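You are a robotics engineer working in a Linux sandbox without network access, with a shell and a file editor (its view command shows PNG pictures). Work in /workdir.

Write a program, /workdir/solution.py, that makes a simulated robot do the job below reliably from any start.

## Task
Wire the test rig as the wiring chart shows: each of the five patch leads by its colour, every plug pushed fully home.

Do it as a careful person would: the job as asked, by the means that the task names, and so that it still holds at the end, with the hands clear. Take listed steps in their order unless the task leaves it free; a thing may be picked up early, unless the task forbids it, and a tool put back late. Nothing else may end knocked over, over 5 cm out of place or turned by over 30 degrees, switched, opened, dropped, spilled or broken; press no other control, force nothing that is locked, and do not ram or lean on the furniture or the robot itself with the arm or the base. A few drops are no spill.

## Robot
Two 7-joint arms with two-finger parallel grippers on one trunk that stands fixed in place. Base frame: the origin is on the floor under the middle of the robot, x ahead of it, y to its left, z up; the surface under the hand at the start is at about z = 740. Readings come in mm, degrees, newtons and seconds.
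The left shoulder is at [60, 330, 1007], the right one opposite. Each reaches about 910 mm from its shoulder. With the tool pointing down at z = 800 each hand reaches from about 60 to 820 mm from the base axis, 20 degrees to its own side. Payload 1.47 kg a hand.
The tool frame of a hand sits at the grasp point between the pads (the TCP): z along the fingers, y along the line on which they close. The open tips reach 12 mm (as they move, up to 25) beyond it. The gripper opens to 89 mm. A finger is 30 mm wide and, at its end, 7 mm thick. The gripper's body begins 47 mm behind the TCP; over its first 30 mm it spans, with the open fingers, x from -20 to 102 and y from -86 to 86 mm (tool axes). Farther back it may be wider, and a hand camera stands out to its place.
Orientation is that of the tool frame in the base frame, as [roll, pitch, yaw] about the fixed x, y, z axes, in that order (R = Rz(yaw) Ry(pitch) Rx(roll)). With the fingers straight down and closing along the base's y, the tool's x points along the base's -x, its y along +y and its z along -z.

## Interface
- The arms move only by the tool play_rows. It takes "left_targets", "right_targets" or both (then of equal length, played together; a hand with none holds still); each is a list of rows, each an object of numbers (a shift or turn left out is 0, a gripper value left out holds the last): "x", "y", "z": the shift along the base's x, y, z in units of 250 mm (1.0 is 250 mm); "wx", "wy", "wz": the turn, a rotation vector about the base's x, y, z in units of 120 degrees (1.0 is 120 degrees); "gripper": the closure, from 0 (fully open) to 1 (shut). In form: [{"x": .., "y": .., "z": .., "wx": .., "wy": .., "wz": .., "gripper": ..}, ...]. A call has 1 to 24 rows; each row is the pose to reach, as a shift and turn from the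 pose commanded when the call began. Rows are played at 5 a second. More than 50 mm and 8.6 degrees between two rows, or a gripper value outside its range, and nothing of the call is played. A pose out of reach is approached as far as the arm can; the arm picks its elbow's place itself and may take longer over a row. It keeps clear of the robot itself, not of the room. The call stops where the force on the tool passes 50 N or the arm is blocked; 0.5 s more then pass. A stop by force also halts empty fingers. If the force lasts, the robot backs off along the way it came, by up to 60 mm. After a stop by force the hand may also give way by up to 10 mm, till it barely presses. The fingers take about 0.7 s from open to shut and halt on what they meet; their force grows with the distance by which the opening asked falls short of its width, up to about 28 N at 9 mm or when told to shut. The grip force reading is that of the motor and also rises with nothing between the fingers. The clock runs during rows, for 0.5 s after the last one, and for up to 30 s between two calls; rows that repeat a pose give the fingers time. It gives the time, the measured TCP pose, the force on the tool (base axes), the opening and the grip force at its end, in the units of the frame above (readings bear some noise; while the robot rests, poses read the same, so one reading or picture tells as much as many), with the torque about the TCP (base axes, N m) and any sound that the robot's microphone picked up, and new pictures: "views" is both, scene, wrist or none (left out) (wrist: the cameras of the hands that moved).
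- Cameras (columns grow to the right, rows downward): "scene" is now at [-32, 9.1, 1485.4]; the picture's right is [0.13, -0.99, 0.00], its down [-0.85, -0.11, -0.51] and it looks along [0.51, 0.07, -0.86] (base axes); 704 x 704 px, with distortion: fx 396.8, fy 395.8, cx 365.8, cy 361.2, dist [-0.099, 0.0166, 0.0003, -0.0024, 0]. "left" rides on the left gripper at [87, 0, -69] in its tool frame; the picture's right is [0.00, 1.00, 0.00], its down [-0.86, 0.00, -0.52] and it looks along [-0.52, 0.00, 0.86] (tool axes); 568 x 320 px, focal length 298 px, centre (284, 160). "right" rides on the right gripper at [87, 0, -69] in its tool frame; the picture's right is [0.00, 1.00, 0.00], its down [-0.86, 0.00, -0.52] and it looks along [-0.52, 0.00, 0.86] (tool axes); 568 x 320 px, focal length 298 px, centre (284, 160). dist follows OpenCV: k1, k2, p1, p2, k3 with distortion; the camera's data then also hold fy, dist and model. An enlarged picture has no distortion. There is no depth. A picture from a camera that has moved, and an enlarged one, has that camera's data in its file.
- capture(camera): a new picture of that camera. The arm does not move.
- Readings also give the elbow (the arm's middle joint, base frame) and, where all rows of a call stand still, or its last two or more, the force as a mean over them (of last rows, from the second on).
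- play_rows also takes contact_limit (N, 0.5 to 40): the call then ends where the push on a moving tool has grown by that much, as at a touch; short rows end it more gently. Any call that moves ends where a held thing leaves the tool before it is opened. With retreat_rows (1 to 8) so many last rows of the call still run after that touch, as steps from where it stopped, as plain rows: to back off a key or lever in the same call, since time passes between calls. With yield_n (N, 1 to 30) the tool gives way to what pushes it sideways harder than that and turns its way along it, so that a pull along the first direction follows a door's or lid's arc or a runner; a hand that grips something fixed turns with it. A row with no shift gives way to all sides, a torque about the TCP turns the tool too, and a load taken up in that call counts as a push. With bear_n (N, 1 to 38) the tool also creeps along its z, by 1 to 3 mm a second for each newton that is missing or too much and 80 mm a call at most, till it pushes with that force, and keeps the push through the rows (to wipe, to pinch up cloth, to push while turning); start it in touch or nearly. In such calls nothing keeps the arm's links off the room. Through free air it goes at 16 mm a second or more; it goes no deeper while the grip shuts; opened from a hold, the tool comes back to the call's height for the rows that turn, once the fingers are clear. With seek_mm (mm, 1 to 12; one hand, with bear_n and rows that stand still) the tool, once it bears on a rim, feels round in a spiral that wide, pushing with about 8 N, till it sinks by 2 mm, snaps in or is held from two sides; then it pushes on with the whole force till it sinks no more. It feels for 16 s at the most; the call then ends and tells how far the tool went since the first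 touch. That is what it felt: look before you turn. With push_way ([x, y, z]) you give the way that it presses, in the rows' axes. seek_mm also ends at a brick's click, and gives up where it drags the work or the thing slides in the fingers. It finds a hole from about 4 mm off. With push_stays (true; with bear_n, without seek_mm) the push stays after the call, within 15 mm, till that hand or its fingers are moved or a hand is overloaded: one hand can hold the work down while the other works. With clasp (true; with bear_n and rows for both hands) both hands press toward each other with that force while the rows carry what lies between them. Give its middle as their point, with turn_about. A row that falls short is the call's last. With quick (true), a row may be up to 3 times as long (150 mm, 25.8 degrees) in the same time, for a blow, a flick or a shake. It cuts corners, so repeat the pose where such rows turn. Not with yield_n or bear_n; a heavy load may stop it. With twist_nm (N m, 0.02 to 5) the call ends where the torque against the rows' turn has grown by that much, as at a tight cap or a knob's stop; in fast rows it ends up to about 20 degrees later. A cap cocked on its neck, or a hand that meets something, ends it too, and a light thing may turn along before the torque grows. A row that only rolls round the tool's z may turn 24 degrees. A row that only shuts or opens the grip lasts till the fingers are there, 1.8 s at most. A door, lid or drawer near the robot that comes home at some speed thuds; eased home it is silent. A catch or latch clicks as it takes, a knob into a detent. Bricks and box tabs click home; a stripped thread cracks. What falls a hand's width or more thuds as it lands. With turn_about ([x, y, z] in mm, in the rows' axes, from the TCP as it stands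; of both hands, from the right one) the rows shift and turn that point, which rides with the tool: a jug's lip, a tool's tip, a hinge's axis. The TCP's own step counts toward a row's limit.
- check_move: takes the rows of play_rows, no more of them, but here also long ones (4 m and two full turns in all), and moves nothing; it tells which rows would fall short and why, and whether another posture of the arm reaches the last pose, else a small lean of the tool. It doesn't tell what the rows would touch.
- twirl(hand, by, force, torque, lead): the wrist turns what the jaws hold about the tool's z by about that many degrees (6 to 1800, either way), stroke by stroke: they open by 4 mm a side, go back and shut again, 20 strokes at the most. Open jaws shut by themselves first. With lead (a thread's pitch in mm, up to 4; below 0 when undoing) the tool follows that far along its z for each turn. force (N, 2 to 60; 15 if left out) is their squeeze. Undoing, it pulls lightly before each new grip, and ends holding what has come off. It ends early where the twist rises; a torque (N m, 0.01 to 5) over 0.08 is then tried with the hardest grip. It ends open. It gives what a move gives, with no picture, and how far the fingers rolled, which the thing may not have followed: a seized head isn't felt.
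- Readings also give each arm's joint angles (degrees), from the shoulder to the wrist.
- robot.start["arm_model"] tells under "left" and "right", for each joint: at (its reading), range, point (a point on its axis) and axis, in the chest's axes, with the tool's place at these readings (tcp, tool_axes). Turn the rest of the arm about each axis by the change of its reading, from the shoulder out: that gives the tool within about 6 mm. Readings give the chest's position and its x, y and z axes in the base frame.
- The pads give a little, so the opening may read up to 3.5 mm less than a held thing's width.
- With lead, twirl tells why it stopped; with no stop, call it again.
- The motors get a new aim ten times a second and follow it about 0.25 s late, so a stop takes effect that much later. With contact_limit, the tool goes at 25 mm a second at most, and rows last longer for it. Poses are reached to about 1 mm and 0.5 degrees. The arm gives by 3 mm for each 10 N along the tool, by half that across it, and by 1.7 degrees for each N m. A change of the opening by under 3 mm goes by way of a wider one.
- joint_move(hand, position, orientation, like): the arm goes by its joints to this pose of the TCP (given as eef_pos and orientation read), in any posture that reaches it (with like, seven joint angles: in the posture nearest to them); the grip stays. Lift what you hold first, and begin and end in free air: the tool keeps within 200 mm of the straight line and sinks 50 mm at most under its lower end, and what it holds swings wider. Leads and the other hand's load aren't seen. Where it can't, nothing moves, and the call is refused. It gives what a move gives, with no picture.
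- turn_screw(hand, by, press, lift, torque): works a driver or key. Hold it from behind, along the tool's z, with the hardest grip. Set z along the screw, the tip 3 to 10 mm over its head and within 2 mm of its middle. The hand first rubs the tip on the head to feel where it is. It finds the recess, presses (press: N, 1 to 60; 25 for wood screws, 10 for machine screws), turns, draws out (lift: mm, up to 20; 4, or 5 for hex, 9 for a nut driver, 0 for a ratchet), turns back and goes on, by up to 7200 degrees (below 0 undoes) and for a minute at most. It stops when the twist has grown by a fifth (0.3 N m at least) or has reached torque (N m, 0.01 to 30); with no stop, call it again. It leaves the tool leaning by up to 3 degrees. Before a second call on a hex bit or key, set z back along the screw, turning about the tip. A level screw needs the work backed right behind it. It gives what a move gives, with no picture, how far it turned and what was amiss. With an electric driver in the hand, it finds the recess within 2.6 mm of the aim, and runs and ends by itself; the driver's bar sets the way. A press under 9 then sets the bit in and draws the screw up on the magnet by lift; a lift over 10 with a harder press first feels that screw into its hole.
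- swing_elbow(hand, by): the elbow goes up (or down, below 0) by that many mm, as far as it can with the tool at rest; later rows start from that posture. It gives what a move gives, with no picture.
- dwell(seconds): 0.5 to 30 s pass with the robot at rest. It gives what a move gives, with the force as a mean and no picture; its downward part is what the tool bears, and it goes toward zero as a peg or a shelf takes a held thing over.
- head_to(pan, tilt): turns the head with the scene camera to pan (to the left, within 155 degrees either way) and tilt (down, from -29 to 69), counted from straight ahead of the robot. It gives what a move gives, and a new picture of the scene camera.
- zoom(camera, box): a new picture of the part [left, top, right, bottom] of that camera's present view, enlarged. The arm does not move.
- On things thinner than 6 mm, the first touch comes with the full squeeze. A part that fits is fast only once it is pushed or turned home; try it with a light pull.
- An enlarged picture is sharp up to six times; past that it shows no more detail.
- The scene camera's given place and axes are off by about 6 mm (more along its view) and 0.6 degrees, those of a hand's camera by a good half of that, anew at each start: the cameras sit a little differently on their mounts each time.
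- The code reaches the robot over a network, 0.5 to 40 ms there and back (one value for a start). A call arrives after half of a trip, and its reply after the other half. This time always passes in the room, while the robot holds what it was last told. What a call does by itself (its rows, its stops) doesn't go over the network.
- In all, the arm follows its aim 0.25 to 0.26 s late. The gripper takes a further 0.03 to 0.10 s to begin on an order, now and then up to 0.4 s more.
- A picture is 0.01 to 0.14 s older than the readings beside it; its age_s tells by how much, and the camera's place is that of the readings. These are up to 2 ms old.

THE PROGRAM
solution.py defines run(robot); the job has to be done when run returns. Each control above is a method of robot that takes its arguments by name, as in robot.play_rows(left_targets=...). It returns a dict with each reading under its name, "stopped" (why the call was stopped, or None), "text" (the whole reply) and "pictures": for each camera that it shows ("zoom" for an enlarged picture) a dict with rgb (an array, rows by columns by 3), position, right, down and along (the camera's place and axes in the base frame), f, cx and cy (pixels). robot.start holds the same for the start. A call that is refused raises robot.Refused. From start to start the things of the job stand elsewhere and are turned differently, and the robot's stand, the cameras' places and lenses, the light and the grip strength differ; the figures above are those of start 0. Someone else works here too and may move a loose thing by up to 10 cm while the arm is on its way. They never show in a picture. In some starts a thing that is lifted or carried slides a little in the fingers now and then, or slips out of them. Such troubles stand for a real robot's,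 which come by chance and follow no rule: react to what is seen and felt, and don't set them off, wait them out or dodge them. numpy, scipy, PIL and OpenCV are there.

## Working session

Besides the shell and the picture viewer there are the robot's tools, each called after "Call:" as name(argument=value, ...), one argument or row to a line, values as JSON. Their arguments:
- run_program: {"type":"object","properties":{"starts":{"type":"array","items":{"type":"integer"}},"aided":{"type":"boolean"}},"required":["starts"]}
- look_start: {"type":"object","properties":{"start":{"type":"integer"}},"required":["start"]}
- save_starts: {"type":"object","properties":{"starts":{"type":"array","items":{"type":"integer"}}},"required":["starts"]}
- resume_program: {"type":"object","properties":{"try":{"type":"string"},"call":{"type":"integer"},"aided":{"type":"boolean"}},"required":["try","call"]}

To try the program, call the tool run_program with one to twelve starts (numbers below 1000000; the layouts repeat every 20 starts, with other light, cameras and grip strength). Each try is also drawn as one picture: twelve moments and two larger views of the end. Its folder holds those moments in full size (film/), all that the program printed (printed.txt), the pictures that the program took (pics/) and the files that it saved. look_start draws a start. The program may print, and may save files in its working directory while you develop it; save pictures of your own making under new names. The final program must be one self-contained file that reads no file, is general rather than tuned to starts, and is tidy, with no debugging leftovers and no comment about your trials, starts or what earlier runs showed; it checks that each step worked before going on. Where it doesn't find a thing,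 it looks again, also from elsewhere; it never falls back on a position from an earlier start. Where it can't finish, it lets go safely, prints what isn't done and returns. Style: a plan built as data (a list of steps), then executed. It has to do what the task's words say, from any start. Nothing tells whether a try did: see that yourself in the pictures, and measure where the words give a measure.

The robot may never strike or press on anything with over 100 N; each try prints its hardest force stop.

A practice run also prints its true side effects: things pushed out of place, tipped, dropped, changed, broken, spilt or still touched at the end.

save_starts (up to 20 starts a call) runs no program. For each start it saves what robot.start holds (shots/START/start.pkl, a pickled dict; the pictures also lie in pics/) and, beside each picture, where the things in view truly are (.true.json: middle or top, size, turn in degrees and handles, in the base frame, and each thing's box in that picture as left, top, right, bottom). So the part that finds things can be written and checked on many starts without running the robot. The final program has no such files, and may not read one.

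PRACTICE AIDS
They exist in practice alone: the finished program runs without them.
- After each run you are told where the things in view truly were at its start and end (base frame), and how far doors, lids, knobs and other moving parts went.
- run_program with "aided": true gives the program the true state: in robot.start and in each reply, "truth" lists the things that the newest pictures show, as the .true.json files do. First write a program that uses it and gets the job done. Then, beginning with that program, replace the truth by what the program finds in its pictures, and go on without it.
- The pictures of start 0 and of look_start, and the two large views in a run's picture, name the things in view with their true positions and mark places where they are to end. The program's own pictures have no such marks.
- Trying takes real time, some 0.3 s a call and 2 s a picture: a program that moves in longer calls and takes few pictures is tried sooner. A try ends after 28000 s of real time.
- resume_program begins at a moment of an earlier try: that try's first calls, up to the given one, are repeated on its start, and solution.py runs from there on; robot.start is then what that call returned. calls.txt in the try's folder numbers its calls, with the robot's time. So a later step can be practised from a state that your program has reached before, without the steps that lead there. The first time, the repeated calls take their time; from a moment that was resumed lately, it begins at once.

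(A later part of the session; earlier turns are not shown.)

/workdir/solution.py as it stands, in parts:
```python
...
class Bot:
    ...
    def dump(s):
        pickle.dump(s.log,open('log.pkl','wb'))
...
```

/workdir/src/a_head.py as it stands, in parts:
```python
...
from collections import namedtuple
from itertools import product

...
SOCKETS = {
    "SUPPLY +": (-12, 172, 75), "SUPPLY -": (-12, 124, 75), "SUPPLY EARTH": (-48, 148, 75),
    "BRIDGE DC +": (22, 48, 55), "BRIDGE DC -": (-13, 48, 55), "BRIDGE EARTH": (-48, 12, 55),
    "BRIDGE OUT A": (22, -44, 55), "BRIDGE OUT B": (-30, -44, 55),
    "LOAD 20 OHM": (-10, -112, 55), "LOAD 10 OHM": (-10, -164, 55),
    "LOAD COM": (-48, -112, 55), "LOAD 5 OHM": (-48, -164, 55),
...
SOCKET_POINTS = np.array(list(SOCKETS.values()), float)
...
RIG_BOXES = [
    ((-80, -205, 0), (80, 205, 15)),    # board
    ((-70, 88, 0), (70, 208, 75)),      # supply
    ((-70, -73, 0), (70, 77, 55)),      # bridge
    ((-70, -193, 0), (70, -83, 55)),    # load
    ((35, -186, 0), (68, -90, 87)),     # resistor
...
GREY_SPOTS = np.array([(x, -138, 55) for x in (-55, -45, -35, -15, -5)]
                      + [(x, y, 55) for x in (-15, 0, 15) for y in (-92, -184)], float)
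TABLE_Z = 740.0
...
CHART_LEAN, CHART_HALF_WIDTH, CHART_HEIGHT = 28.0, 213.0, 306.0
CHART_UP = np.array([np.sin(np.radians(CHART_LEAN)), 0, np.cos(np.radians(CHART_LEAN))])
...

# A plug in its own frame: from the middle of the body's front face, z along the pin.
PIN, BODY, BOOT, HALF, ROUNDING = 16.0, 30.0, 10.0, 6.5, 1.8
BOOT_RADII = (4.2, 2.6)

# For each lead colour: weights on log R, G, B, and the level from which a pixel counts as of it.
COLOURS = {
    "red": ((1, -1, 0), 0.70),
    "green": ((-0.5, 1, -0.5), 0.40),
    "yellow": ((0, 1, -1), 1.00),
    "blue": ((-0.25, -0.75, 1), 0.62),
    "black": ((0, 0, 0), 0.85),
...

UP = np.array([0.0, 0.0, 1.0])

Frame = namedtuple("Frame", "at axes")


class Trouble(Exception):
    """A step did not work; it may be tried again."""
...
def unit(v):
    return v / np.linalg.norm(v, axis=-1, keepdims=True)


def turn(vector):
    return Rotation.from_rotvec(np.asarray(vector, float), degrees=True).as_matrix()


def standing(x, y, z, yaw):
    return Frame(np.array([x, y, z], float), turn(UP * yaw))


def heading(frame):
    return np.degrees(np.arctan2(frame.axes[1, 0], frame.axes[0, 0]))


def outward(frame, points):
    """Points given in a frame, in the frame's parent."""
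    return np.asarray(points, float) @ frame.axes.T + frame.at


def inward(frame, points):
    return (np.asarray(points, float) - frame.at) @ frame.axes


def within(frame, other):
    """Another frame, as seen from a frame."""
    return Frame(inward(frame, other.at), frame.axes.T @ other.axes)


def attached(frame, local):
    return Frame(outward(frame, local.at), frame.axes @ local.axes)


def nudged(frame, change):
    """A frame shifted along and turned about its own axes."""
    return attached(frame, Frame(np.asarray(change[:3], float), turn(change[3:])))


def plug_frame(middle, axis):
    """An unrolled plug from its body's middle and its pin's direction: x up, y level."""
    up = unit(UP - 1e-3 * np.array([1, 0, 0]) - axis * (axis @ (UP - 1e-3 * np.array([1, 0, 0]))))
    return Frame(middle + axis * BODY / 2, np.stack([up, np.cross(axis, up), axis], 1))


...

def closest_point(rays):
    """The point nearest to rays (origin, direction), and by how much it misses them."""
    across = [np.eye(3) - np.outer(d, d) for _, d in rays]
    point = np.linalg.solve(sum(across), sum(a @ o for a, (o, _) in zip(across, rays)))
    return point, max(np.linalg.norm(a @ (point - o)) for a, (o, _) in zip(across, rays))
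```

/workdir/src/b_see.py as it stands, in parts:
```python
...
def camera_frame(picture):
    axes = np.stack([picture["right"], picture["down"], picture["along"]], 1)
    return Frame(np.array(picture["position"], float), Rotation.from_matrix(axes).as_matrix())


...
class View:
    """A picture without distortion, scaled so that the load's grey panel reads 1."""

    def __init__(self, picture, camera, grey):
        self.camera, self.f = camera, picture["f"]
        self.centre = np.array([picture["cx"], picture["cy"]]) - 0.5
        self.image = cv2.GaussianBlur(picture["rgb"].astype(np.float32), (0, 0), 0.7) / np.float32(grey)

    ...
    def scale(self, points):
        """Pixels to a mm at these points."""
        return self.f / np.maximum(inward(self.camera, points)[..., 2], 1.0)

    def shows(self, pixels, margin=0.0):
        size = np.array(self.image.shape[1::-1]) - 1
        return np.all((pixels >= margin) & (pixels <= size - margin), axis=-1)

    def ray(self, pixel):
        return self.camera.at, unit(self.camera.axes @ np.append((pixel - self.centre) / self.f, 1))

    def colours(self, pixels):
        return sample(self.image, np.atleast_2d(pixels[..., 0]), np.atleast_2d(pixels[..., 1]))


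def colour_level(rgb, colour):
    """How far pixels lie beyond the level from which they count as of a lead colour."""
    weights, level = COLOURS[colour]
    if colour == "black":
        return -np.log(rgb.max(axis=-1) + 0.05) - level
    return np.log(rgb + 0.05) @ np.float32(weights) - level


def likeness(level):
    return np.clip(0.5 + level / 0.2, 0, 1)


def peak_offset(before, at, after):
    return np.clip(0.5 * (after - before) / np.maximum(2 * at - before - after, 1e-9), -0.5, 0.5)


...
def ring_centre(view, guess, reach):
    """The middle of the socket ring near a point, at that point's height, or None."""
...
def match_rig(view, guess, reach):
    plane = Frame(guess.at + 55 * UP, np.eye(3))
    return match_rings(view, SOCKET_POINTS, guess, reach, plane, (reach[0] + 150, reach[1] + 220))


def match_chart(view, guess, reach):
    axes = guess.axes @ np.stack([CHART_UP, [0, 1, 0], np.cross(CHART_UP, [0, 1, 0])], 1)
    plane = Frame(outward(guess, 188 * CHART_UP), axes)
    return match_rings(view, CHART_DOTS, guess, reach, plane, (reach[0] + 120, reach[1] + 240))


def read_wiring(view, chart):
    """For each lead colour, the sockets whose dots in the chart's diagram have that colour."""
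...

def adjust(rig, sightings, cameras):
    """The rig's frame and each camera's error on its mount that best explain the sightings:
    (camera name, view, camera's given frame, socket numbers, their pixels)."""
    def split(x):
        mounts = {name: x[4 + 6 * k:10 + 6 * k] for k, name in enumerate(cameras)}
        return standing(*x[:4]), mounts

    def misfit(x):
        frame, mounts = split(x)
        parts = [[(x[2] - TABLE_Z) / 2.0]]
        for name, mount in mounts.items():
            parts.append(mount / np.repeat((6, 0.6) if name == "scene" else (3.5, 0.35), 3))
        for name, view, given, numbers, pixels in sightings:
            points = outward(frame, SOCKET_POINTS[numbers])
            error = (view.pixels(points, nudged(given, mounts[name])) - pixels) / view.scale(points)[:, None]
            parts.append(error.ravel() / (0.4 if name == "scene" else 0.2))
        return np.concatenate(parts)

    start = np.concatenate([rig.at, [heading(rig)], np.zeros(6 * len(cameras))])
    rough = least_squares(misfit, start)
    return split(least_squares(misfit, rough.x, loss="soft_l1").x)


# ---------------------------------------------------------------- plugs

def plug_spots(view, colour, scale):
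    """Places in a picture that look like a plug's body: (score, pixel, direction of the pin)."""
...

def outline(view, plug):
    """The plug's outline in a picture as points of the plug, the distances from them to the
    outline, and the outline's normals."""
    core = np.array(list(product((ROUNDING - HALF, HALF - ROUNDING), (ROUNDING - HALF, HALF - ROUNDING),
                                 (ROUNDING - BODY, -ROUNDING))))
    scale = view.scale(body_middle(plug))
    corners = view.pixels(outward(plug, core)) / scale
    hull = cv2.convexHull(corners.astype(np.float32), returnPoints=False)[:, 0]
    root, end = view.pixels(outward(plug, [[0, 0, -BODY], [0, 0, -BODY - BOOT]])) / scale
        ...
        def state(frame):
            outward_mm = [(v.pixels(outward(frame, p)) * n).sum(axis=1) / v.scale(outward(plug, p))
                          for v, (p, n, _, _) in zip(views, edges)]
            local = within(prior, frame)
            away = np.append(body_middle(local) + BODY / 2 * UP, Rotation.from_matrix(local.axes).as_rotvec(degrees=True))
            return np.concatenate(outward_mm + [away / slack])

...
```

```bash
cd /workdir; python3 - <<'EOF'
import re
a=open('src/a_head.py').read()
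a=a.replace('''# A plug in its own frame: from the middle of the body's front face, z along the pin.
PIN, BODY, BOOT, HALF, ROUNDING = 16.0, 30.0, 10.0, 6.5, 1.8
BOOT_RADII = (4.2, 2.6)
''','''# A plug in its own frame: from the middle of its body, z along the pin.
BODY = np.array([6.5, 6.5, 15.0])       # half sizes
ROUNDING, PIN = 1.8, 16.0
BOOT = ((-16.5, 3.9), (-23.5, 2.8))     # z and radius at two places of the cone behind the body

# The gripper in the tool frame, with a margin.  The fingers' y counts from the pad's face.
PAD_CORNER = np.array([-15.3, 0.0, 25.0])
FINGER_BOXES = [
    ((-15.3, 0, -17), (15.3, 7, 25)),
    ((-9.5, 7, -20), (9.5, 13.5, 17.5)),
    ((-14, 0, -47), (14, 22, -17)),
]
HAND_BOXES = [
    ((-18, -69, -65), (18, 69, -36)),       # knuckles
    ((-29, -57, -90), (29, 57, -44)),       # body
    ((-41, -57, -150), (41, 57, -90)),
    ((72, -19, -100), (108, 19, -62)),      # camera
    ((35, -15, -128), (80, 15, -82)),
    ((-55, -55, -295), (55, 55, -150)),     # wrist
]
''')
a=a.replace('''UP = np.array([0.0, 0.0, 1.0])

Frame = namedtuple("Frame", "at axes")
''','''SIDE = {"left": 1, "right": -1}
UP = np.array([0.0, 0.0, 1.0])
DOWN = np.diag([-1.0, 1.0, -1.0])

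Frame = namedtuple("Frame", "at axes")
Box = namedtuple("Box", "frame low high")
''')
i=a.index('def plug_frame'); j=a.index('def closest_point')
a=a[:i]+'''def carrier(frame, local):
    """The frame from which a frame is seen as local."""
    axes = frame.axes @ local.axes.T
    return Frame(frame.at - axes @ local.at, axes)


def along(at, axis):
    """A frame with its z along an axis and its x as far up as it can be."""
    level = unit(np.cross(axis, UP - [1e-3, 0, 0]))
    return Frame(at, np.stack([np.cross(level, axis), level, axis], 1))


def angle_between(a, b):
    return np.degrees(np.arccos(np.clip(a @ b, -1, 1)))


def pin_tip(plug):
    return outward(plug, [0, 0, BODY[2] + PIN])


'''+a[j:]
a=a.rstrip()+'''


def crossings(box, eye, points):
    """Where the lines from an eye through points enter a box (1 is at the point), or infinity."""
    start = inward(box.frame, eye)
    ways = inward(box.frame, points) - start + 1e-9
    ends = np.stack([(box.low - start) / ways, (box.high - start) / ways])
    enter, leave = ends.min(axis=0).max(axis=-1), ends.max(axis=0).min(axis=-1)
    return np.where((enter < leave) & (leave > 0), enter, np.inf)


'''
open('src/a_head.py','w').write(a)

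b=open('src/b_see.py').read()
i=b.index('def outline'); 
b=b[:i]+'''def outline(view, plug, colour):
    """Points on the outline of a plug where a view can show it, and their outward normals."""
    eye = inward(plug, view.camera.at)
    sight = along(eye, unit(-eye))

    def flat(points):
        p = inward(sight, points)
        return (p[..., :2] / p[..., 2:] * np.linalg.norm(eye)).astype(np.float32)

    core = np.array(list(product((-1, 1), repeat=3))) * (BODY - ROUNDING)
    hull = core[cv2.convexHull(flat(core), returnPoints=False)[:, 0]]
    points, normals = [], []
    for a, b in zip(hull, np.roll(hull, -1, axis=0)):
        normal = unit(np.cross(b - a, a - eye))
        normal *= np.sign(normal @ a)
        count = int(np.linalg.norm(flat(b) - flat(a)) / (2.0 if a[2] != b[2] else 0.8))
        for share in (np.arange(count) + 0.5) / max(count, 1):
            points.append(a + share * (b - a) + ROUNDING * normal)
            normals.append(normal)
    across = unit(np.cross(UP, eye) + 1e-9)
    clear = [p[2] > 0 or eye[2] * 0 + abs(p @ across) > BOOT[0][1] + 0.6 for p in points]
    for (z, radius), normal in product(np.linspace(*BOOT, 5), (across, -across)):
        points.append(z * UP + radius * normal)
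        normals.append(normal)
        clear.append(cv2.pointPolygonTest(flat(hull), flat(points[-1]).tolist(), True) < -ROUNDING - 0.8)
    points, normals = outward(plug, points)[clear], (normals @ plug.axes.T)[clear]
    depth = np.min([crossings(box, view.camera.at, points - normals) for box in view.fingers]
                   + [np.full(len(points), np.inf)], axis=0)
    seen = (depth > (1e6 if colour == "black" else 1.0)) & view.shows(view.pixels(points), 4)
    return points[seen], normals[seen]


def find_edges(view, plug, colour, reach):
    """Along the outline's normals: how many mm farther out the colour ends, and how surely."""
    points, normals = outline(view, plug, colour)
    if not len(points):
        return points, normals, np.zeros(0), np.zeros(0)
    step, pad = 0.2, 5
    offsets = np.arange(-round(reach / step) - pad, round(reach / step) + pad + 1) * step
    lines = points[:, None] + normals[:, None] * offsets[:, None]
    beside = 0.4 * np.cross(normals, unit(points - view.camera.at))[:, None]
    rgb = sum(view.colours(view.pixels(lines + k * beside)) for k in (-1, 0, 1)) / 3
    level = colour_level(rgb, colour)
    inside, outside = level[:, :-2 * pad], level[:, 2 * pad:]
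    sure = likeness(inside + 0.05) * np.clip((inside - outside - 0.05) / 0.2, 0, 1)
    root = np.sqrt(rgb)
    slope = np.linalg.norm(root[:, pad + 1:1 - pad] - root[:, pad - 1:-1 - pad], axis=2)
    offsets = offsets[pad:-pad]
    best = np.clip(np.argmax(slope * sure * np.exp(-0.7 * (offsets / reach) ** 2), axis=1), 1, len(offsets) - 2)
    rows = np.arange(len(points))
    found = offsets[best] + step * peak_offset(*(slope[rows, best + k] for k in (-1, 0, 1)))
    return points, normals, found, sure[rows, best] * np.clip(slope[rows, best] / 0.03, 0, 1)


def outline_share(view, plug, colour):
    """The share of a plug's outline that lies on edges of its colour."""
    _, _, found, sure = find_edges(view, plug, colour, 1.5)
    return float(np.sum(sure * np.exp(-(found / 0.7) ** 2)) / max(len(found), 12))


def fit_plug(views, plug, colour, prior=None, slack=(30, 30, 30, 60, 60, 30), reaches=(5, 3, 2, 1.2, 1)):
    """Move a plug's frame till its outline lies on the colour's edges in all views.  Slack says how
    far it may be from the prior, along and about the prior's axes.  Also gives each view's share
    of the outline that fits."""
    prior = prior or plug
    for reach in reaches:
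        edges = [find_edges(view, plug, colour, reach) for view in views]
        points, normals, found, sure = map(np.concatenate, zip(*edges))
        levers = np.radians(np.cross(points - plug.at, normals))
        slopes = np.vstack([np.hstack([normals @ prior.axes, levers @ prior.axes]), np.eye(6)])
        local = within(prior, plug)
        wanted = np.concatenate([found, -local.at, -Rotation.from_matrix(local.axes).as_rotvec(degrees=True)])
        change = np.zeros(6)
        for _ in range(5):
            left = (wanted - slopes @ change)[:-6]
            weight = np.append(np.sqrt(sure / (1 + (left / (0.25 * reach)) ** 2)) / 0.6, 1 / np.array(slack))
            change = np.linalg.lstsq(slopes * weight[:, None], wanted * weight, rcond=None)[0]
        plug = attached(prior, Frame(local.at + change[:3], turn(change[3:]) @ local.axes))
    return plug, np.array([outline_share(view, plug, colour) for view in views])


def stereo_plugs(views, colour, near):
    """The plugs of a colour that two views show round a point."""
    spots = [plug_spots(view, colour, view.scale(near))[:5] for view in views]
    plugs = []
    for (_, pixel, way), (_, other_pixel, _) in product(*spots):
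        rays = [views[0].ray(pixel), views[1].ray(other_pixel)]
        middle, miss = closest_point(rays)
        if miss > 5 or not TABLE_Z - 15 < middle[2] < TABLE_Z + 160:
            continue
        sight = rays[0][1]
        flat = unit(views[0].ray(pixel + way)[1] - sight)
        fits = []
        for sign, dip, roll in product((1, -1), np.radians([-30, 0, 30, 60]), (-20, 20)):
            start = along(middle, unit(sign * flat * np.cos(dip) + sight * np.sin(dip)))
            fits.append(fit_plug(views, nudged(start, [0, 0, 0, 0, 0, roll]), colour, reaches=(6, 4, 3, 2)))
        plug, shares = fit_plug(views, max(fits, key=lambda fit: fit[1].sum())[0], colour, reaches=(2, 1.2, 1))
        if shares.min() > 0.3 and shares.mean() > 0.42:
            plugs.append((shares.mean(), plug))
    kept = []
    for _, plug in sorted(plugs, key=lambda p: -p[0]):
        if all(np.linalg.norm(plug.at - other.at) > 11 for other in kept):
            kept.append(plug)
    return kept


'''
b=b.replace('''p[2] > 0 or eye[2] * 0 + abs(p @ across)''','''p[2] > 0 or abs(p @ across)''')
b=b.replace('''        self.camera, self.f = camera, picture["f"]
''','''        self.camera, self.f, self.fingers = camera, picture["f"], []
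''')
open('src/b_see.py','w').write(b)
EOF
cat > src/c_move.py <<'EOF'
# ---------------------------------------------------------------- the hands

def tool_frame(pose):
    return Frame(np.array(pose[:3], float), Rotation.from_euler("ZXY", pose[3:], degrees=True).as_matrix() @ DOWN)


def tool_pose(hand, frame):
    """A tool frame as a pose whose yaw lies on the side to which that wrist turns freely."""
    yaw, roll, lean = Rotation.from_matrix(frame.axes @ DOWN).as_euler("ZXY", degrees=True)
    return np.array([*frame.at, SIDE[hand] * ((SIDE[hand] * yaw + 70) % 360 - 70), roll, lean])


def shifted(pose, by):
    return pose + np.append(by, np.zeros(3))


def drawn_back(pose, distance):
    """A pose moved back along the fingers."""
    return shifted(pose, -distance * tool_frame(pose).axes[:, 2])


def at_height(pose, z):
    return np.array([*pose[:2], z, *pose[3:]])


def grip_frame(slant, depth):
    """A plug in the tool frame.  It lies at a slant to the pads' end, which stays behind the body's
    front face and reaches past the plug's axis by depth."""
    axes = turn([0, 90 - slant, 0])
    ahead = 3 - BODY[2] - 2 * PAD_CORNER[0] * np.cos(np.radians(slant))
    return Frame(PAD_CORNER + axes @ [depth, 0, ahead], axes)


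def finger_boxes(width):
    boxes = []
    for box in FINGER_BOXES:
        corners = np.array(box, float) + [0, width / 2, 0]
        boxes += [np.sort(corners * [1, sign, 1], axis=0) for sign in (1, -1)]
    return boxes


@lru_cache(maxsize=None)
def gripper_points(width):
    grids = [np.meshgrid(*(np.linspace(a, b, int((b - a) / 11) + 2) for a, b in zip(*box)))
             for box in finger_boxes(width) + HAND_BOXES]
    return np.concatenate([np.reshape(grid, (3, -1)).T for grid in grids])


def collides(poses, width, obstacles):
    points = np.concatenate([outward(tool_frame(pose), gripper_points(width)) for pose in poses])
    for box in obstacles:
        local = inward(box.frame, points)
        if np.all((local > box.low) & (local < box.high), axis=1).any():
            return True
    return False


class Body:
    """The robot's arms and head, with its latest readings."""

    def __init__(self, robot):
        self.robot, self.state, self.sounds = robot, robot.start, []

    def call(self, control, **arguments):
        try:
            self.state = getattr(self.robot, control)(**arguments)
        except self.robot.Refused as reason:
            raise Trouble(f"{control} was refused: {reason}")
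        self.sounds += [line for line in self.state["text"].splitlines() if line.startswith("heard")]
        return self.state

    def frame(self, hand):
        axes = Rotation.from_euler("xyz", self.state[f"{hand}_orientation"], degrees=True).as_matrix()
        return Frame(np.array(self.state[f"{hand}_eef_pos"], float), axes)

    def pose(self, hand):
        return tool_pose(hand, self.frame(hand))

    def width(self, hand):
        return self.state[f"{hand}_width"]

    def force(self, hand):
        return np.array(self.state.get(f"{hand}_mean force", self.state[f"{hand}_contact_force"]))

    def holds(self, hand):
        return 6 < self.width(hand) < 20 and self.state[f"{hand}_finger_force"] > 12

    def rows(self, hand, poses, step, sweep):
        """Rows through poses from where the hand is, each with the number of the pose it leads to."""
        start, last, rows = self.frame(hand), self.pose(hand), []
        for number, pose in enumerate(poses):
            way = pose - last
            count = max(1, int(np.ceil(max(np.linalg.norm(way[:3]) / step, np.abs(way[3:]).sum() / sweep))))
            for k in range(1, count + 1):
                frame = tool_frame(last + way * k / count)
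                spin = Rotation.from_matrix(frame.axes @ start.axes.T).as_rotvec(degrees=True)
                values = np.append((frame.at - start.at) / 250, spin / 120).tolist()
                rows.append((number, dict(zip(("x", "y", "z", "wx", "wy", "wz"), values))))
            last = pose
        return rows

    def can_reach(self, hand, poses):
        rows = [row for _, row in self.rows(hand, poses, 300, 50)]
        try:
            return "every row is in reach" in self.robot.check_move(**{f"{hand}_targets": rows})["text"]
        except self.robot.Refused:
            return False

    def move(self, hand, *poses, step=45.0, opening=None, touch=None):
        """Go through poses.  With touch (N), stop at a contact and tell whether there was one."""
        options = {"contact_limit": touch} if touch else {}
        grip = {} if opening is None else {"gripper": 1 - opening / 89}
        held = self.holds(hand) and opening is None
        for _ in range(6):
            rows = self.rows(hand, poses, step, 8.0)
            self.call("play_rows", **{f"{hand}_targets": [{**row, **grip} for _, row in rows[:24]]}, **options)
            if held and not self.holds(hand):
                raise Trouble("the plug left the fingers")
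            if self.state["stopped"] or len(rows) <= 24:
                break
            poses = poses[rows[24][0]:]
        if self.state["stopped"] and touch:
            return True
        if self.state["stopped"] or np.linalg.norm(self.frame(hand).at - poses[-1][:3]) > 15:
            raise Trouble(f"the {hand} hand did not arrive: {self.state['stopped']}")
        return False

    def settle(self, hand, pose, tolerance):
        """Work off what a move left of the way to a pose."""
        for _ in range(5):
            if np.linalg.norm((self.pose(hand) - pose) * [1, 1, 0.3, 0.5, 0.5, 0.5]) < tolerance:
                return
            self.move(hand, pose)

    def grip(self, hand, opening):
        self.call("play_rows", **{f"{hand}_targets": [{"gripper": 1 - opening / 89}] * 2})

    def press(self, hand, force):
        self.call("play_rows", **{f"{hand}_targets": [{"z": 0.0}] * 8}, bear_n=force, push_way=[0, 0, -1])


class Eyes:
    """The three cameras, with what is known of their mounts and their colour casts."""

    def __init__(self, body):
        self.body, self.pictures = body, dict(body.state["pictures"])
        self.mounts = {hand: within(body.frame(hand), camera_frame(self.pictures[hand])) for hand in SIDE}
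        self.errors = {camera: np.zeros(6) for camera in self.pictures}
        self.greys = {camera: np.full(3, 150.0) for camera in self.pictures}

    def turn_head(self, point):
        x, y, z = point - self.pictures["scene"]["position"]
        pan, tilt = np.degrees([np.arctan2(y, x), np.arctan2(-z, np.hypot(x, y))])
        self.pictures["scene"] = self.body.call("head_to", pan=float(pan), tilt=float(min(tilt, 68)))["pictures"]["scene"]

    def aim(self, hand, point, distance, yaw, roll, lean):
        """The pose at which a hand's camera faces a point from a distance."""
        camera = attached(tool_frame([0, 0, 0, yaw, roll, lean]), self.mounts[hand])
        return np.array([*(point - outward(camera, distance * UP)), yaw, roll, lean])

    def look(self, camera, point, span):
        """A view enlarged round a point so that its height spans that many mm there."""
        whole = self.pictures[camera]
        frame = camera_frame(whole) if camera == "scene" else attached(self.body.frame(camera), self.mounts[camera])
        size = np.array(whole["rgb"].shape[1::-1])
        x, y, z = inward(nudged(frame, self.errors[camera]), point)
        half = size / 2 * np.clip(span * whole["f"] / z / size[1], 1 / 6, 0.98)
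        middle = np.clip(np.array([whole["cx"], whole["cy"]]) + whole["f"] * np.array([x, y]) / z, half, size - half)
        box = np.round(np.append(middle - half, middle + half)).astype(int).tolist()
        picture = self.body.call("zoom", camera=camera, box=box)["pictures"]["zoom"]
        return View(picture, self.errors[camera], self.greys[camera])


EOF
python3 - <<'EOF'
b=open('/workdir/src/b_see.py').read()
b=b.replace('''    def __init__(self, picture, camera, grey):
        self.camera, self.f, self.fingers = camera, picture["f"], []
''','''    def __init__(self, picture, mount_error, grey):
        self.given = camera_frame(picture)
        self.camera, self.f, self.fingers = nudged(self.given, mount_error), picture["f"], []
''')
i=b.index('def adjust'); j=b.index('# ---------------------------------------------------------------- plugs')
b=b[:i]+'''def sight_rings(view, rig):
    """The numbers of the sockets whose rings a view shows near their places, and their pixels."""
    centres = [ring_centre(view, point, 5) for point in outward(rig, SOCKET_POINTS)]
    numbers = [k for k, centre in enumerate(centres) if centre is not None]
    return numbers, view.pixels(np.reshape([centres[k] for k in numbers], (-1, 3)))


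def adjust(rig, sightings):
    """The rig's frame and each camera's error on its mount that best explain the sightings:
    (camera, view, socket numbers, their pixels)."""
    cameras = sorted({sighting[0] for sighting in sightings})

    def split(x):
        return standing(*x[:4]), dict(zip(cameras, x[4:].reshape(-1, 6)))

    def misfit(x):
        frame, errors = split(x)
        parts = [[(x[2] - TABLE_Z) / 2.0]]
        for camera, error in errors.items():
            parts.append(error / np.repeat((6, 0.6) if camera == "scene" else (3.5, 0.35), 3))
        for camera, view, numbers, pixels in sightings:
            points = outward(frame, SOCKET_POINTS[numbers])
            miss = (view.pixels(points, nudged(view.given, errors[camera])) - pixels) / view.scale(points)[:, None]
            parts.append(miss.ravel() / (0.4 if camera == "scene" else 0.2))
        return np.concatenate(parts)

    start = np.concatenate([rig.at, [heading(rig)], np.zeros(6 * len(cameras))])
    rough = least_squares(misfit, start)
    return split(least_squares(misfit, rough.x, loss="soft_l1").x)


'''+b[j:]
open('/workdir/src/b_see.py','w').write(b)
a=open('/workdir/src/a_head.py').read()
a=a.replace('from itertools import product','from functools import lru_cache\nfrom itertools import product')
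open('/workdir/src/a_head.py','w').write(a)
EOF
```

```text
(no output)
```

```bash
cd /workdir; cat > src/d_job.py <<'EOF'
# ---------------------------------------------------------------- the job

class Job:
    """What is known of the bench, and the steps of the plan."""

    def __init__(self, robot):
        self.body = Body(robot)
        self.eyes = Eyes(self.body)
        self.rig = self.chart = None
        self.sightings, self.overview = [], []
        self.wiring = {}        # socket: the colour it is to get
        self.seated = {}        # socket: the colour that is in it
        self.hints = {}         # colour: where a loose plug of it was last seen or laid
        self.grips = {}         # hand: the plug that it holds, in the tool frame

    # ------------------------------------------------------------ getting about

    def socket(self, name):
        return outward(self.rig, SOCKETS[name])

    def chart_box(self):
        board = attached(self.chart, Frame(np.zeros(3), turn([0, CHART_LEAN, 0])))
        return Box(board, (-8, -CHART_HALF_WIDTH - 8, -20), (60, CHART_HALF_WIDTH + 8, CHART_HEIGHT + 8))

    def obstacles(self, but=None):
        boxes = [Box(self.rig, (-2000, -2000, -100), (2000, 2000, 0)), self.chart_box()]
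        boxes += [Box(self.rig, *corners) for corners in RIG_BOXES]
        return boxes + [Box(Frame(self.socket(name), self.rig.axes), (-9, -9, 0), (9, 9, 48))
                        for name in self.seated if name != but]

    def route(self, hand, pose):
        """Poses that lead up, across over everything, and down to a pose."""
        ends = (self.body.pose(hand), pose)
        return [at_height(end, max(end[2], TRAVEL_Z)) for end in ends] + [pose]

    def travel(self, hand, pose, opening=None):
        route = self.route(hand, pose)
        start = self.body.pose(hand)
        self.body.move(hand, *[p for p in route[:2] if p[2] > TRAVEL_Z - 1 and
                               min(np.abs(p - start).max(), np.abs(p - pose).max()) > 10], pose, opening=opening)

    def stand_by(self, hand):
        """Go beside the rig, out of the head's view, with the hand's camera on the sockets."""
        pose = np.array([*outward(self.rig, [-60, 370 * SIDE[hand], 170]), 0, -50 * SIDE[hand], 0])
        if np.abs(self.body.pose(hand) - pose).max() > 8:
            self.travel(hand, pose)

    def clear_view(self):
        for hand, side in SIDE.items():
            self.body.move(hand, np.array([330, 450 * side, 1060, 0, 0, 0]))

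    # ------------------------------------------------------------ the rig and the chart

    def learn_grey(self, camera, views):
        samples = [view.colours(pixels[view.shows(pixels, 2)])[0] for view in views
                   for pixels in [view.pixels(outward(self.rig, GREY_SPOTS))] if view.shows(pixels, 2).any()]
        self.eyes.greys[camera] = self.eyes.greys[camera] * np.median(np.concatenate(samples), axis=0)

    def sight_rig(self, camera, point, span):
        view = self.eyes.look(camera, point, span)
        rig, _ = match_rig(view, self.rig, (15, 15, 3))
        numbers, pixels = sight_rings(view, rig)
        self.sightings.append((camera, view, numbers, pixels))
        return view, len(numbers)

    def adjust(self):
        self.rig, errors = adjust(self.rig, self.sightings)
        self.eyes.errors.update(errors)

    def find_rig(self):
        for y in (0, 300, -300):
            ahead = standing(440, y, TABLE_Z, 0)
            self.eyes.turn_head(ahead.at)
            rig, fit = match_rig(self.eyes.look("scene", ahead.at + 55 * UP, 800), ahead, (150, 220, 30))
            if fit > 0.35:
                self.rig, self.sightings = rig, []
                self.eyes.turn_head(rig.at)
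                view, count = self.sight_rig("scene", rig.at + 55 * UP, 440)
                if count >= 6:
                    self.adjust()
                    return self.learn_grey("scene", [view])
        raise Trouble("the rig is not in sight")

    def read_chart(self):
        chart = attached(self.rig, standing(190, 0, 0, 0))
        for span, reach in ((800, (100, 250, 21)), (480, (15, 15, 3))):
            view = self.eyes.look("scene", outward(chart, 188 * CHART_UP), span)
            chart, fit = match_chart(view, chart, reach)
        leads = read_wiring(view, chart)
        if fit < 0.3 or any(len(sockets) != 2 for sockets in leads.values()):
            raise Trouble("the chart cannot be read")
        self.chart = chart
        self.wiring = {socket: colour for colour, sockets in leads.items() for socket in sockets}

    def calibrate(self, hand):
        """Measure how a hand's camera sits, from views of the sockets."""
        side, views, count = SIDE[hand], [], 0
        for place, distance, angles in CALIBRATION_VIEWS:
            point = outward(self.rig, np.multiply(place, [1, side, 1]))
            self.body.move(hand, self.eyes.aim(hand, point, distance, *np.multiply(angles, [side, side, 1])))
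            view, seen = self.sight_rig(hand, point, 0.7 * distance)
            views.append(view)
            count += seen
        self.stand_by(hand)
        if count < 15:
            raise Trouble(f"the {hand} camera sees too few sockets")
        self.adjust()
        self.sight_rig(hand, self.rig.at + 60 * UP, 200)
        self.adjust()
        self.learn_grey(hand, views)

    # ------------------------------------------------------------ finding plugs

    def look_round(self):
        for hand in SIDE:
            self.stand_by(hand)
        self.overview = [self.eyes.look("scene", outward(self.rig, [-30, 290 * side, 0]), 680) for side in (1, -1)]

    def likely_places(self, colour):
        """Where the head's pictures show something like a loose plug, the likeliest first."""
        found = []
        for view in self.overview:
            for score, pixel, _ in plug_spots(view, colour, view.scale(self.rig.at)):
                eye, way = view.ray(pixel)
                place = eye + way * (TABLE_Z + 12 - eye[2]) / way[2]
                x, y, _ = inward(self.rig, place)
                if -280 < x < 250 and abs(y) < 620 and crossings(self.chart_box(), eye, place) > 1:
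                    on_rig = min(crossings(Box(self.rig, *corners), eye, place) for corners in RIG_BOXES) < 1
                    found.append((score - 0.5 * on_rig, place))
        places = []
        for _, place in sorted(found, key=lambda f: -f[0]):
            if all(np.linalg.norm(place - other) > 70 for other in places):
                places.append(place)
        return places

    def places(self, colour):
        yield from [self.hints.pop(colour)] if colour in self.hints else self.likely_places(colour)[:1]
        self.look_round()
        yield from self.likely_places(colour)[:4]
        for x, y in product((-150, 30), (0, 300, -300)):
            yield outward(self.rig, [x, y, 12])

    def nearer_hand(self, place):
        return "left" if inward(self.rig, place)[1] > 0 else "right"

    def find_plugs(self, colour):
        """The loose plugs of a colour at the first place that has any, and the hand that saw them."""
        for place in self.places(colour):
            hand = self.nearer_hand(place)
            self.stand_by(other_hand(hand))
            views = []
            for offset in (80, -50):
                self.travel(hand, np.array([place[0] - 55, place[1] + offset * SIDE[hand], TRAVEL_Z, 0, 0, 10]))
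                views.append(self.eyes.look(hand, place, 240))
            plugs = [plug for plug in stereo_plugs(views, colour, place)
                     if all(np.linalg.norm(plug.at - self.socket(name) - BODY[2] * UP) > 12 for name in self.seated)]
            if plugs:
                return hand, plugs
        raise Trouble(f"no loose {colour} plug is in sight")

    # ------------------------------------------------------------ taking a plug

    def grasps(self, hand, plug, slants):
        """Ways to take a plug as (cost, grip, pose), the best first."""
        level = along(plug.at, plug.axes[:, 2])
        roll = heading(within(level, plug))
        ways = []
        for slant, depth, spin in product(slants, (8, 6, 4), range(-180, 180, 10)):
            grip = grip_frame(slant, depth)
            pose = tool_pose(hand, carrier(nudged(level, [0, 0, 0, 0, 0, spin]), grip))
            if abs(pose[4]) < 35 and -45 < pose[5] < 68:
                skew = abs((spin - roll + 45) % 90 - 45)
                cost = (abs(slant - slants[0]) / 8 + (8 - depth) / 4 + abs(pose[4]) / 10 + (skew / 25) ** 2
                        + abs(pose[3]) / 60)
                ways.append((cost, grip, pose))
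        return sorted(ways, key=lambda way: way[0])

    def choose_grasp(self, hands, plugs, slants, opening):
        obstacles = self.obstacles()
        plugs = sorted(plugs, key=lambda plug: -abs(inward(self.rig, plug.at)[1]))
        for plug, hand in product(plugs, hands):
            free = (way for way in self.grasps(hand, plug, slants)
                    if not collides([drawn_back(way[2], d) for d in (0, 25, STAND_OFF)], opening, obstacles))
            for _, grip, pose in islice(free, 4):
                if self.body.can_reach(hand, self.route(hand, drawn_back(pose, STAND_OFF)) + [pose]):
                    return hand, plug, grip, pose
        return None

    def take(self, hand, plug, grip, pose, colour, opening):
        self.stand_by(other_hand(hand))
        self.travel(hand, drawn_back(pose, STAND_OFF), opening)
        view = self.eyes.look(hand, plug.at, 90)
        view.fingers = self.fingers(hand)
        prior = along(plug.at, plug.axes[:, 2])
        now, shares = fit_plug([view], plug, colour, slack=(2, 2, 2, 6, 6, 6))
        if shares[0] < 0.35:
            raise Trouble(f"the {colour} plug has moved")
        pose = tool_pose(hand, attached(now, within(plug, tool_frame(pose))))
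        self.body.move(hand, drawn_back(pose, 10), step=20)
        self.body.settle(hand, drawn_back(pose, 10), 1.0)
        self.body.move(hand, pose, step=2.5, touch=3)
        self.body.grip(hand, 0)
        if not self.body.holds(hand) or self.body.width(hand) > 15:
            raise Trouble(f"the fingers did not close on the sides of the {colour} plug")
        held = within(self.body.frame(hand), now)
        self.grips[hand] = Frame(held.at * [1, 0, 1], grip.axes)

    def fingers(self, hand):
        return [Box(self.body.frame(hand), *box) for box in finger_boxes(self.body.width(hand))]

    def lay_other_end(self, hand, colour, socket):
        """Lift the lead till its other plug hangs free, and lower that onto the table before the rig."""
        start = self.body.pose(hand)
        y = SOCKETS[socket][1]
        y -= 90 * np.sign(y)
        over = np.array([*outward(self.rig, [-215, y, 320]), 0, 0, 0])
        top = np.array([start[0] - 30, start[1] - 20 * SIDE[hand], over[2], 0, 0, 0])
        self.body.move(hand, shifted(start, 100 * UP), top, over, over, over, step=20)
        self.body.move(hand, shifted(over, -120 * UP), step=12)
        self.hints[colour] = outward(self.rig, [-140, y, 20])

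    # ------------------------------------------------------------ plugging in

    def upright(self, hand, point, yaw, height):
        """The pose that holds the plug pin down with its front face at a height over a point."""
        plug = Frame(point + (BODY[2] + height) * UP, turn(UP * yaw) @ DOWN)
        return tool_pose(hand, carrier(plug, self.grips[hand]))

    def way_in(self, hand, socket):
        """A free yaw for a socket, and the poses that lead to the hover over it."""
        point, obstacles = self.socket(socket), self.obstacles(but=socket)
        for (back, rise), yaw in product(((70, 10), (10, 70)), (0, 15, -15, 30, -30, 45, -45, 65, 90)):
            yaw = heading(self.rig) + SIDE[hand] * yaw
            home, hover = (self.upright(hand, point, yaw, height) for height in (0, HOVER))
            gate = shifted(hover, turn(UP * yaw) @ [-back, 0, rise])
            if not collides([home, hover, (hover + gate) / 2, gate, drawn_back(home, 30)], 24, obstacles):
                if self.body.can_reach(hand, [gate, hover, home]):
                    return yaw, [gate, hover]
        raise Trouble(f"the hand has no room at {socket}")

    def socket_views(self, hand, point):
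        """The held plug over its socket, from its own hand and from the other."""
        views = [self.eyes.look(camera, point + 38 * UP, 100) for camera in (hand, other_hand(hand))]
        for view in views:
            view.fingers = self.fingers(hand)
        return views

    def sight_grip(self, hand, colour, socket):
        """Measure how the plug lies in the fingers, against the socket's ring."""
        point = self.socket(socket)
        views = self.socket_views(hand, point)
        rings = [ring_centre(view, point, 4) for view in views]
        for view, ring in zip(views, rings):
            if ring is not None:
                view.camera = view.camera._replace(at=view.camera.at + point - ring)
        tool = self.body.frame(hand)
        prior = attached(tool, self.grips[hand])
        fits = [fit_plug(views, nudged(prior, [0, 0, slide, 0, tilt, 0]), colour, prior, (8, 1, 8, 2, 25, 3))
                for slide, tilt in product((0, -7, 7), (0, -20, 20))]
        plug, shares = max(fits, key=lambda fit: fit[1].sum())
        if shares.min() < 0.3:
            raise Trouble(f"the {colour} plug cannot be made out in the fingers")
        self.grips[hand] = within(tool, plug)

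    def insert(self, hand, colour, socket, lead_in):
        point = self.socket(socket)
        yaw, poses = self.way_in(hand, socket)
        self.body.move(hand, *lead_in(poses[0]), *poses, step=20)
        for _ in range(3):
            self.sight_grip(hand, colour, socket)
            near = self.upright(hand, point, yaw, PIN + 3)
            self.body.move(hand, near, step=10)
            self.body.settle(hand, near, 0.5)
            self.body.move(hand, self.upright(hand, point, yaw, PIN - 7), step=1.5, touch=3)
            if self.body.pose(hand)[2] < near[2] - 7:
                break
            self.body.move(hand, self.upright(hand, point, yaw, HOVER), step=10)
        else:
            raise Trouble(f"the {colour} plug does not enter {socket}")
        self.body.sounds.clear()
        self.body.press(hand, 20)
        self.body.move(hand, self.body.pose(hand))
        self.let_go(hand)
        self.seated[socket] = colour

    def let_go(self, hand):
        self.body.grip(hand, 24)
        self.grips.pop(hand, None)
        self.body.move(hand, drawn_back(self.body.pose(hand), 60), step=15)

    def connect(self, colour, socket):
        first = colour not in self.seated.values()
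        opening = 24 if first else 30
        hand, plugs = self.find_plugs(colour)
        choice = self.choose_grasp((hand, other_hand(hand)), plugs, (60, 52, 68, 45), opening)
        if not choice:
            raise Trouble(f"no hand can take the {colour} plug")
        hand = choice[0]
        self.take(*choice, colour, opening)
        if first:
            self.lay_other_end(hand, colour, socket)
            self.insert(hand, colour, socket, lambda gate: [])
        else:
            start = self.body.pose(hand)
            self.insert(hand, colour, socket, lambda gate: [shifted(start, 30 * UP), np.append(start[:2], gate[2:])])

    def wiring_plan(self):
        """The leads from the back of the rig to its front, each from its outer socket inward."""
        def order(socket):
            lead = [SOCKETS[name][0] for name, colour in self.wiring.items() if colour == self.wiring[socket]]
            return -sum(lead), self.wiring[socket], -abs(SOCKETS[socket][1])
        return [("connect", self.wiring[socket], socket) for socket in sorted(self.wiring, key=order)
                if socket not in self.seated]

    def recover(self):
        for hand in SIDE:
            if self.body.holds(hand):
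                self.let_go(hand)


PREPARATION = [("clear_view",), ("find_rig",), ("read_chart",), ("calibrate", "left"), ("calibrate", "right"),
               ("look_round",)]


def carry_out(job, plan):
    for name, *arguments in plan:
        for _ in range(2):
            try:
                getattr(job, name)(*arguments)
                break
            except Trouble as trouble:
                print(f"{name} {arguments}: {trouble}")
                job.recover()


def run(robot):
    job = Job(robot)
    carry_out(job, PREPARATION)
    carry_out(job, job.wiring_plan())
    carry_out(job, [("look_round",)])
EOF
python3 - <<'EOF'
a=open('/workdir/src/a_head.py').read()
a=a.replace('from itertools import product','from itertools import islice, product')
a=a.replace('''SIDE = {"left": 1, "right": -1}
''','''TRAVEL_Z = 990.0        # a hand at this height passes over the wired rig
STAND_OFF = 50.0        # from a plug, for the last look before it is taken
HOVER = PIN + 18.0      # of a plug's front face over its socket, for aiming

# For the left hand, mirrored for the right: a point of the rig, the distance, and yaw, roll, lean.
CALIBRATION_VIEWS = [((-15, 80, 60), 300, (70, 0, 31)), ((-15, -50, 55), 300, (0, 0, 42)),
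                     ((-15, 10, 55), 230, (0, 0, -22))]

SIDE = {"left": 1, "right": -1}
''')
open('/workdir/src/a_head.py','w').write(a)
c=open('/workdir/src/c_move.py').read()
c=c.replace('''def tool_frame(pose):''','''def other_hand(hand):
    return "right" if hand == "left" else "left"


def tool_frame(pose):''',1)
open('/workdir/src/c_move.py','w').write(c)
EOF
cat > dev/wrap.py <<'EOF'

# ================================================================ development logging
import pickle as _pickle, time as _time, traceback as _tb
_D = dict(job=None, log=[], n=0, truth=[], ims=[], cpu=0)
def _desc(p):
    e = p.axes[:, 2]; q = along(p.at, e)
    return (f"c{outward(p,[0,0,3]).round(1).tolist()} psi {np.degrees(np.arctan2(-e[1],-e[0])):.0f} tilt {90-np.degrees(np.arcsin(-e[2])):.1f} "
            f"roll {(heading(within(q,p))+45)%90-45:.0f}")
def _true(colour, at=None):
    T = [t for t in _D['truth'] if t['name'] == colour + ' banana plug']
    if at is not None and T: T = [min(T, key=lambda t: np.linalg.norm(np.array(t['centre']) - at))]
    return [(t['centre'], t.get('yaw'), t.get('tilt')) for t in T]
def _overlay(view, plug, colour, text='', size=260, mm=36):
    c = view.pixels(outward(plug, [0, 0, 3])); k = size / 2 / (mm * view.scale(plug.at))
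    M = np.array([[k, 0, size / 2 - k * c[0]], [0, k, size / 2 - k * c[1]]])
    im = cv2.warpAffine(np.clip(view.image * 150, 0, 255).astype(np.uint8), M, (size, size), flags=cv2.INTER_CUBIC)
    P, n, f, w = find_edges(view, plug, colour, 1.5)
    for a, ww, ff in zip(view.pixels(P), w, f):
        q = M @ np.append(a, 1); cv2.circle(im, (int(q[0] * 16), int(q[1] * 16)), 14, (0, 255, 255) if ww > .5 and abs(ff) < .6 else (255, 0, 255), -1, cv2.LINE_AA, 4)
    q = M @ np.append(view.pixels(pin_tip(plug)), 1); cv2.circle(im, (int(q[0] * 16), int(q[1] * 16)), 30, (255, 255, 0), 1, cv2.LINE_AA, 4)
    cv2.putText(im, text, (3, 13), 0, .42, (255, 255, 255), 1, cv2.LINE_AA)
    return im
_call0 = Body.call
def _call(self, control, **kw):
    r = _call0(self, control, **kw); _D['n'] += 1
    if r.get('truth'): 
        names = {t['name'] for t in r['truth']}
        _D['truth'] = r['truth'] + [t for t in _D['truth'] if t['name'] not in names]
    if control == 'play_rows':
        h = 'left' if 'left_targets' in kw else 'right'
        extra = [l for l in r['text'].split('\n') if not l.startswith(('left_', 'right_', 'chest', 'head', 'clock', 'left j', 'right j'))]
        if VERBOSE or extra:
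            print(f"    {r['clock']:.1f} {h[0]} n{len(kw[h+'_targets'])}", self.pose(h).round(1).tolist(), 'F', self.force(h).round(1).tolist(), 'w', self.width(h), r[h + '_finger_force'],
                  'q', np.round(r[h + '_joint angles']).astype(int).tolist(), ' | '.join(extra)[:130])
    return r
Body.call = _call
_reach0 = Body.can_reach
def _reach(self, hand, poses):
    ok = _reach0(self, hand, poses)
    if not ok: print('   cannot reach', hand, poses[-1].round(0).tolist())
    return ok
Body.can_reach = _reach
_look0 = Eyes.look
def _look(self, camera, point, span):
    v = _look0(self, camera, point, span); s = self.body.state
    v.index = len(_D['log'])
    _D['log'].append((camera, s['pictures']['zoom'], {k: x for k, x in s.items() if k != 'pictures'},
                      dict(error=self.errors[camera], grey=self.greys[camera], point=point, step=_D.get('step'), grips=dict(_D['job'].grips), rig=_D['job'].rig, seated=dict(_D['job'].seated))))
    return v
Eyes.look = _look
_stereo0 = stereo_plugs
def stereo_plugs(views, colour, near):
    R = _stereo0(views, colour, near)
    print(f'  stereo #{views[0].index}', colour, near.round(0).tolist(), 'true', _true(colour))
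    for p in R:
        sh = [round(outline_share(v, p, colour), 2) for v in views]
        print('     found', _desc(p), sh)
        _D['ims'] += [_overlay(v, p, colour, f'#{v.index} stereo {s}') for v, s in zip(views, sh)]
    return R
_fit0 = fit_plug
def fit_plug(views, plug, colour, *a, **k):
    r = _fit0(views, plug, colour, *a, **k); _D['fit'] = (views, colour, r); return r
def _wrap(name, after=None):
    f0 = getattr(Job, name)
    def f(self, *a, **k):
        _D['job'] = self
        if name in ('connect', 'calibrate', 'find_rig', 'read_chart', 'inspect', 'recover', 'look_round'):
            _D['step'] = (name, *a); print(f"{self.body.state.get('clock')} call {_D['n']} == {name} {a} cpu {_time.process_time():.0f}")
        try: r = f0(self, *a, **k)
        finally:
            if after: after(self, *a)
        return r
    setattr(Job, name, f)
def _a_rig(s, *a):
    if s.rig: print('  rig', s.rig.at.round(1), round(heading(s.rig), 2), {k: e.round(2).tolist() for k, e in s.eyes.errors.items()}, [(c, len(n)) for c, _, n, _ in s.sightings], {k: g.round().tolist() for k, g in s.eyes.greys.items()})
def _a_chart(s, *a):
    if s.chart: print('  chart', s.chart.at.round(0), round(heading(s.chart), 1), s.wiring)
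def _a_take(s, hand, plug, grip, pose, colour, *a):
    views, _, (p, sh) = _D['fit']
    print('  take', hand, 'pose', pose.round(0).tolist(), 'refit', _desc(p), sh.round(2), 'true', _true(colour, p.at), 'nominal', grip.at.round(1), 'held', hand in s.grips and s.grips[hand].at.round(1), 'w', s.body.width(hand))
    _D['ims'] += [_overlay(v, p, colour, f'#{v.index} pre {x:.2f}') for v, x in zip(views, sh)]
def _a_grip(s, hand, colour, socket):
    views = _D['fit'][0]; g = s.grips[hand]; p = attached(s.body.frame(hand), g); sh = [outline_share(v, p, colour) for v in views]
    print(f'  grip #{views[0].index}', _desc(p), np.round(sh, 2), 'true', _true(colour, p.at), 'held', g.at.round(1), 'slant', round(np.degrees(np.arctan2(g.axes[2, 2], g.axes[0, 2])), 1),
          'anchors', [(v.camera.at - nudged(v.given, s.eyes.errors[c]).at).round(1).tolist() for v, c in zip(views, (hand, other_hand(hand)))])
    _D['ims'] += [_overlay(v, p, colour, f'#{v.index} grip {x:.2f}') for v, x in zip(views, sh)]
def _a_connect(s, colour, socket): print('  after', socket, s.socket(socket).round(1), _true(colour))
for _n, _a in dict(find_rig=_a_rig, calibrate=_a_rig, read_chart=_a_chart, take=_a_take, sight_grip=_a_grip, connect=_a_connect, recover=None, look_round=None, inspect=None).items():
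    if hasattr(Job, _n): _wrap(_n, _a)
_run0 = run
def run(robot):
    try: (globals().get('experiment') or _run0)(robot)
    except Exception: print(_tb.format_exc())
    _pickle.dump(_D['log'], open('log.pkl', 'wb'))
    ims = _D['ims']
    for k in range(0, len(ims), 28):
        part = ims[k:k + 28] + [0 * ims[0]] * (-len(ims[k:k + 28]) % 7)
        cv2.imwrite(f'fits{k // 28}.png', np.vstack([np.hstack(part[i:i + 7]) for i in range(0, len(part), 7)])[:, :, ::-1])
    print('calls', _D['n'], 'pictures', len(_D['log']), 'cpu', round(_time.process_time()))
EOF
cat > dev/build.sh <<'EOF'
#!/bin/bash
# build.sh final | dev [verbose] [experiment file]
cd /workdir
cat src/a_head.py src/b_see.py src/c_move.py src/d_job.py > solution.py
if [ "$1" != final ]; then echo "VERBOSE = ${2:-0}" >> solution.py; cat dev/wrap.py >> solution.py; [ -n "$3" ] && cat "$3" >> solution.py; fi
python3 -c "import solution"
EOF
chmod +x dev/build.sh
cat > dev/e1.py <<'EOF'
def experiment(robot):
    job = Job(robot)
    carry_out(job, PREPARATION)
    for c in COLOURS: print(c, [p.round().tolist() for p in job.likely_places(c)[:5]], _true(c))
    print(robot.check_move(left_targets=[{'x':0.1}]))
    print(robot.check_move(left_targets=[{'x':5}]))
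    carry_out(job, job.wiring_plan()[:2])
    job.look_round()
EOF
dev/build.sh dev 1 dev/e1.py
```

```text
(no output)
```

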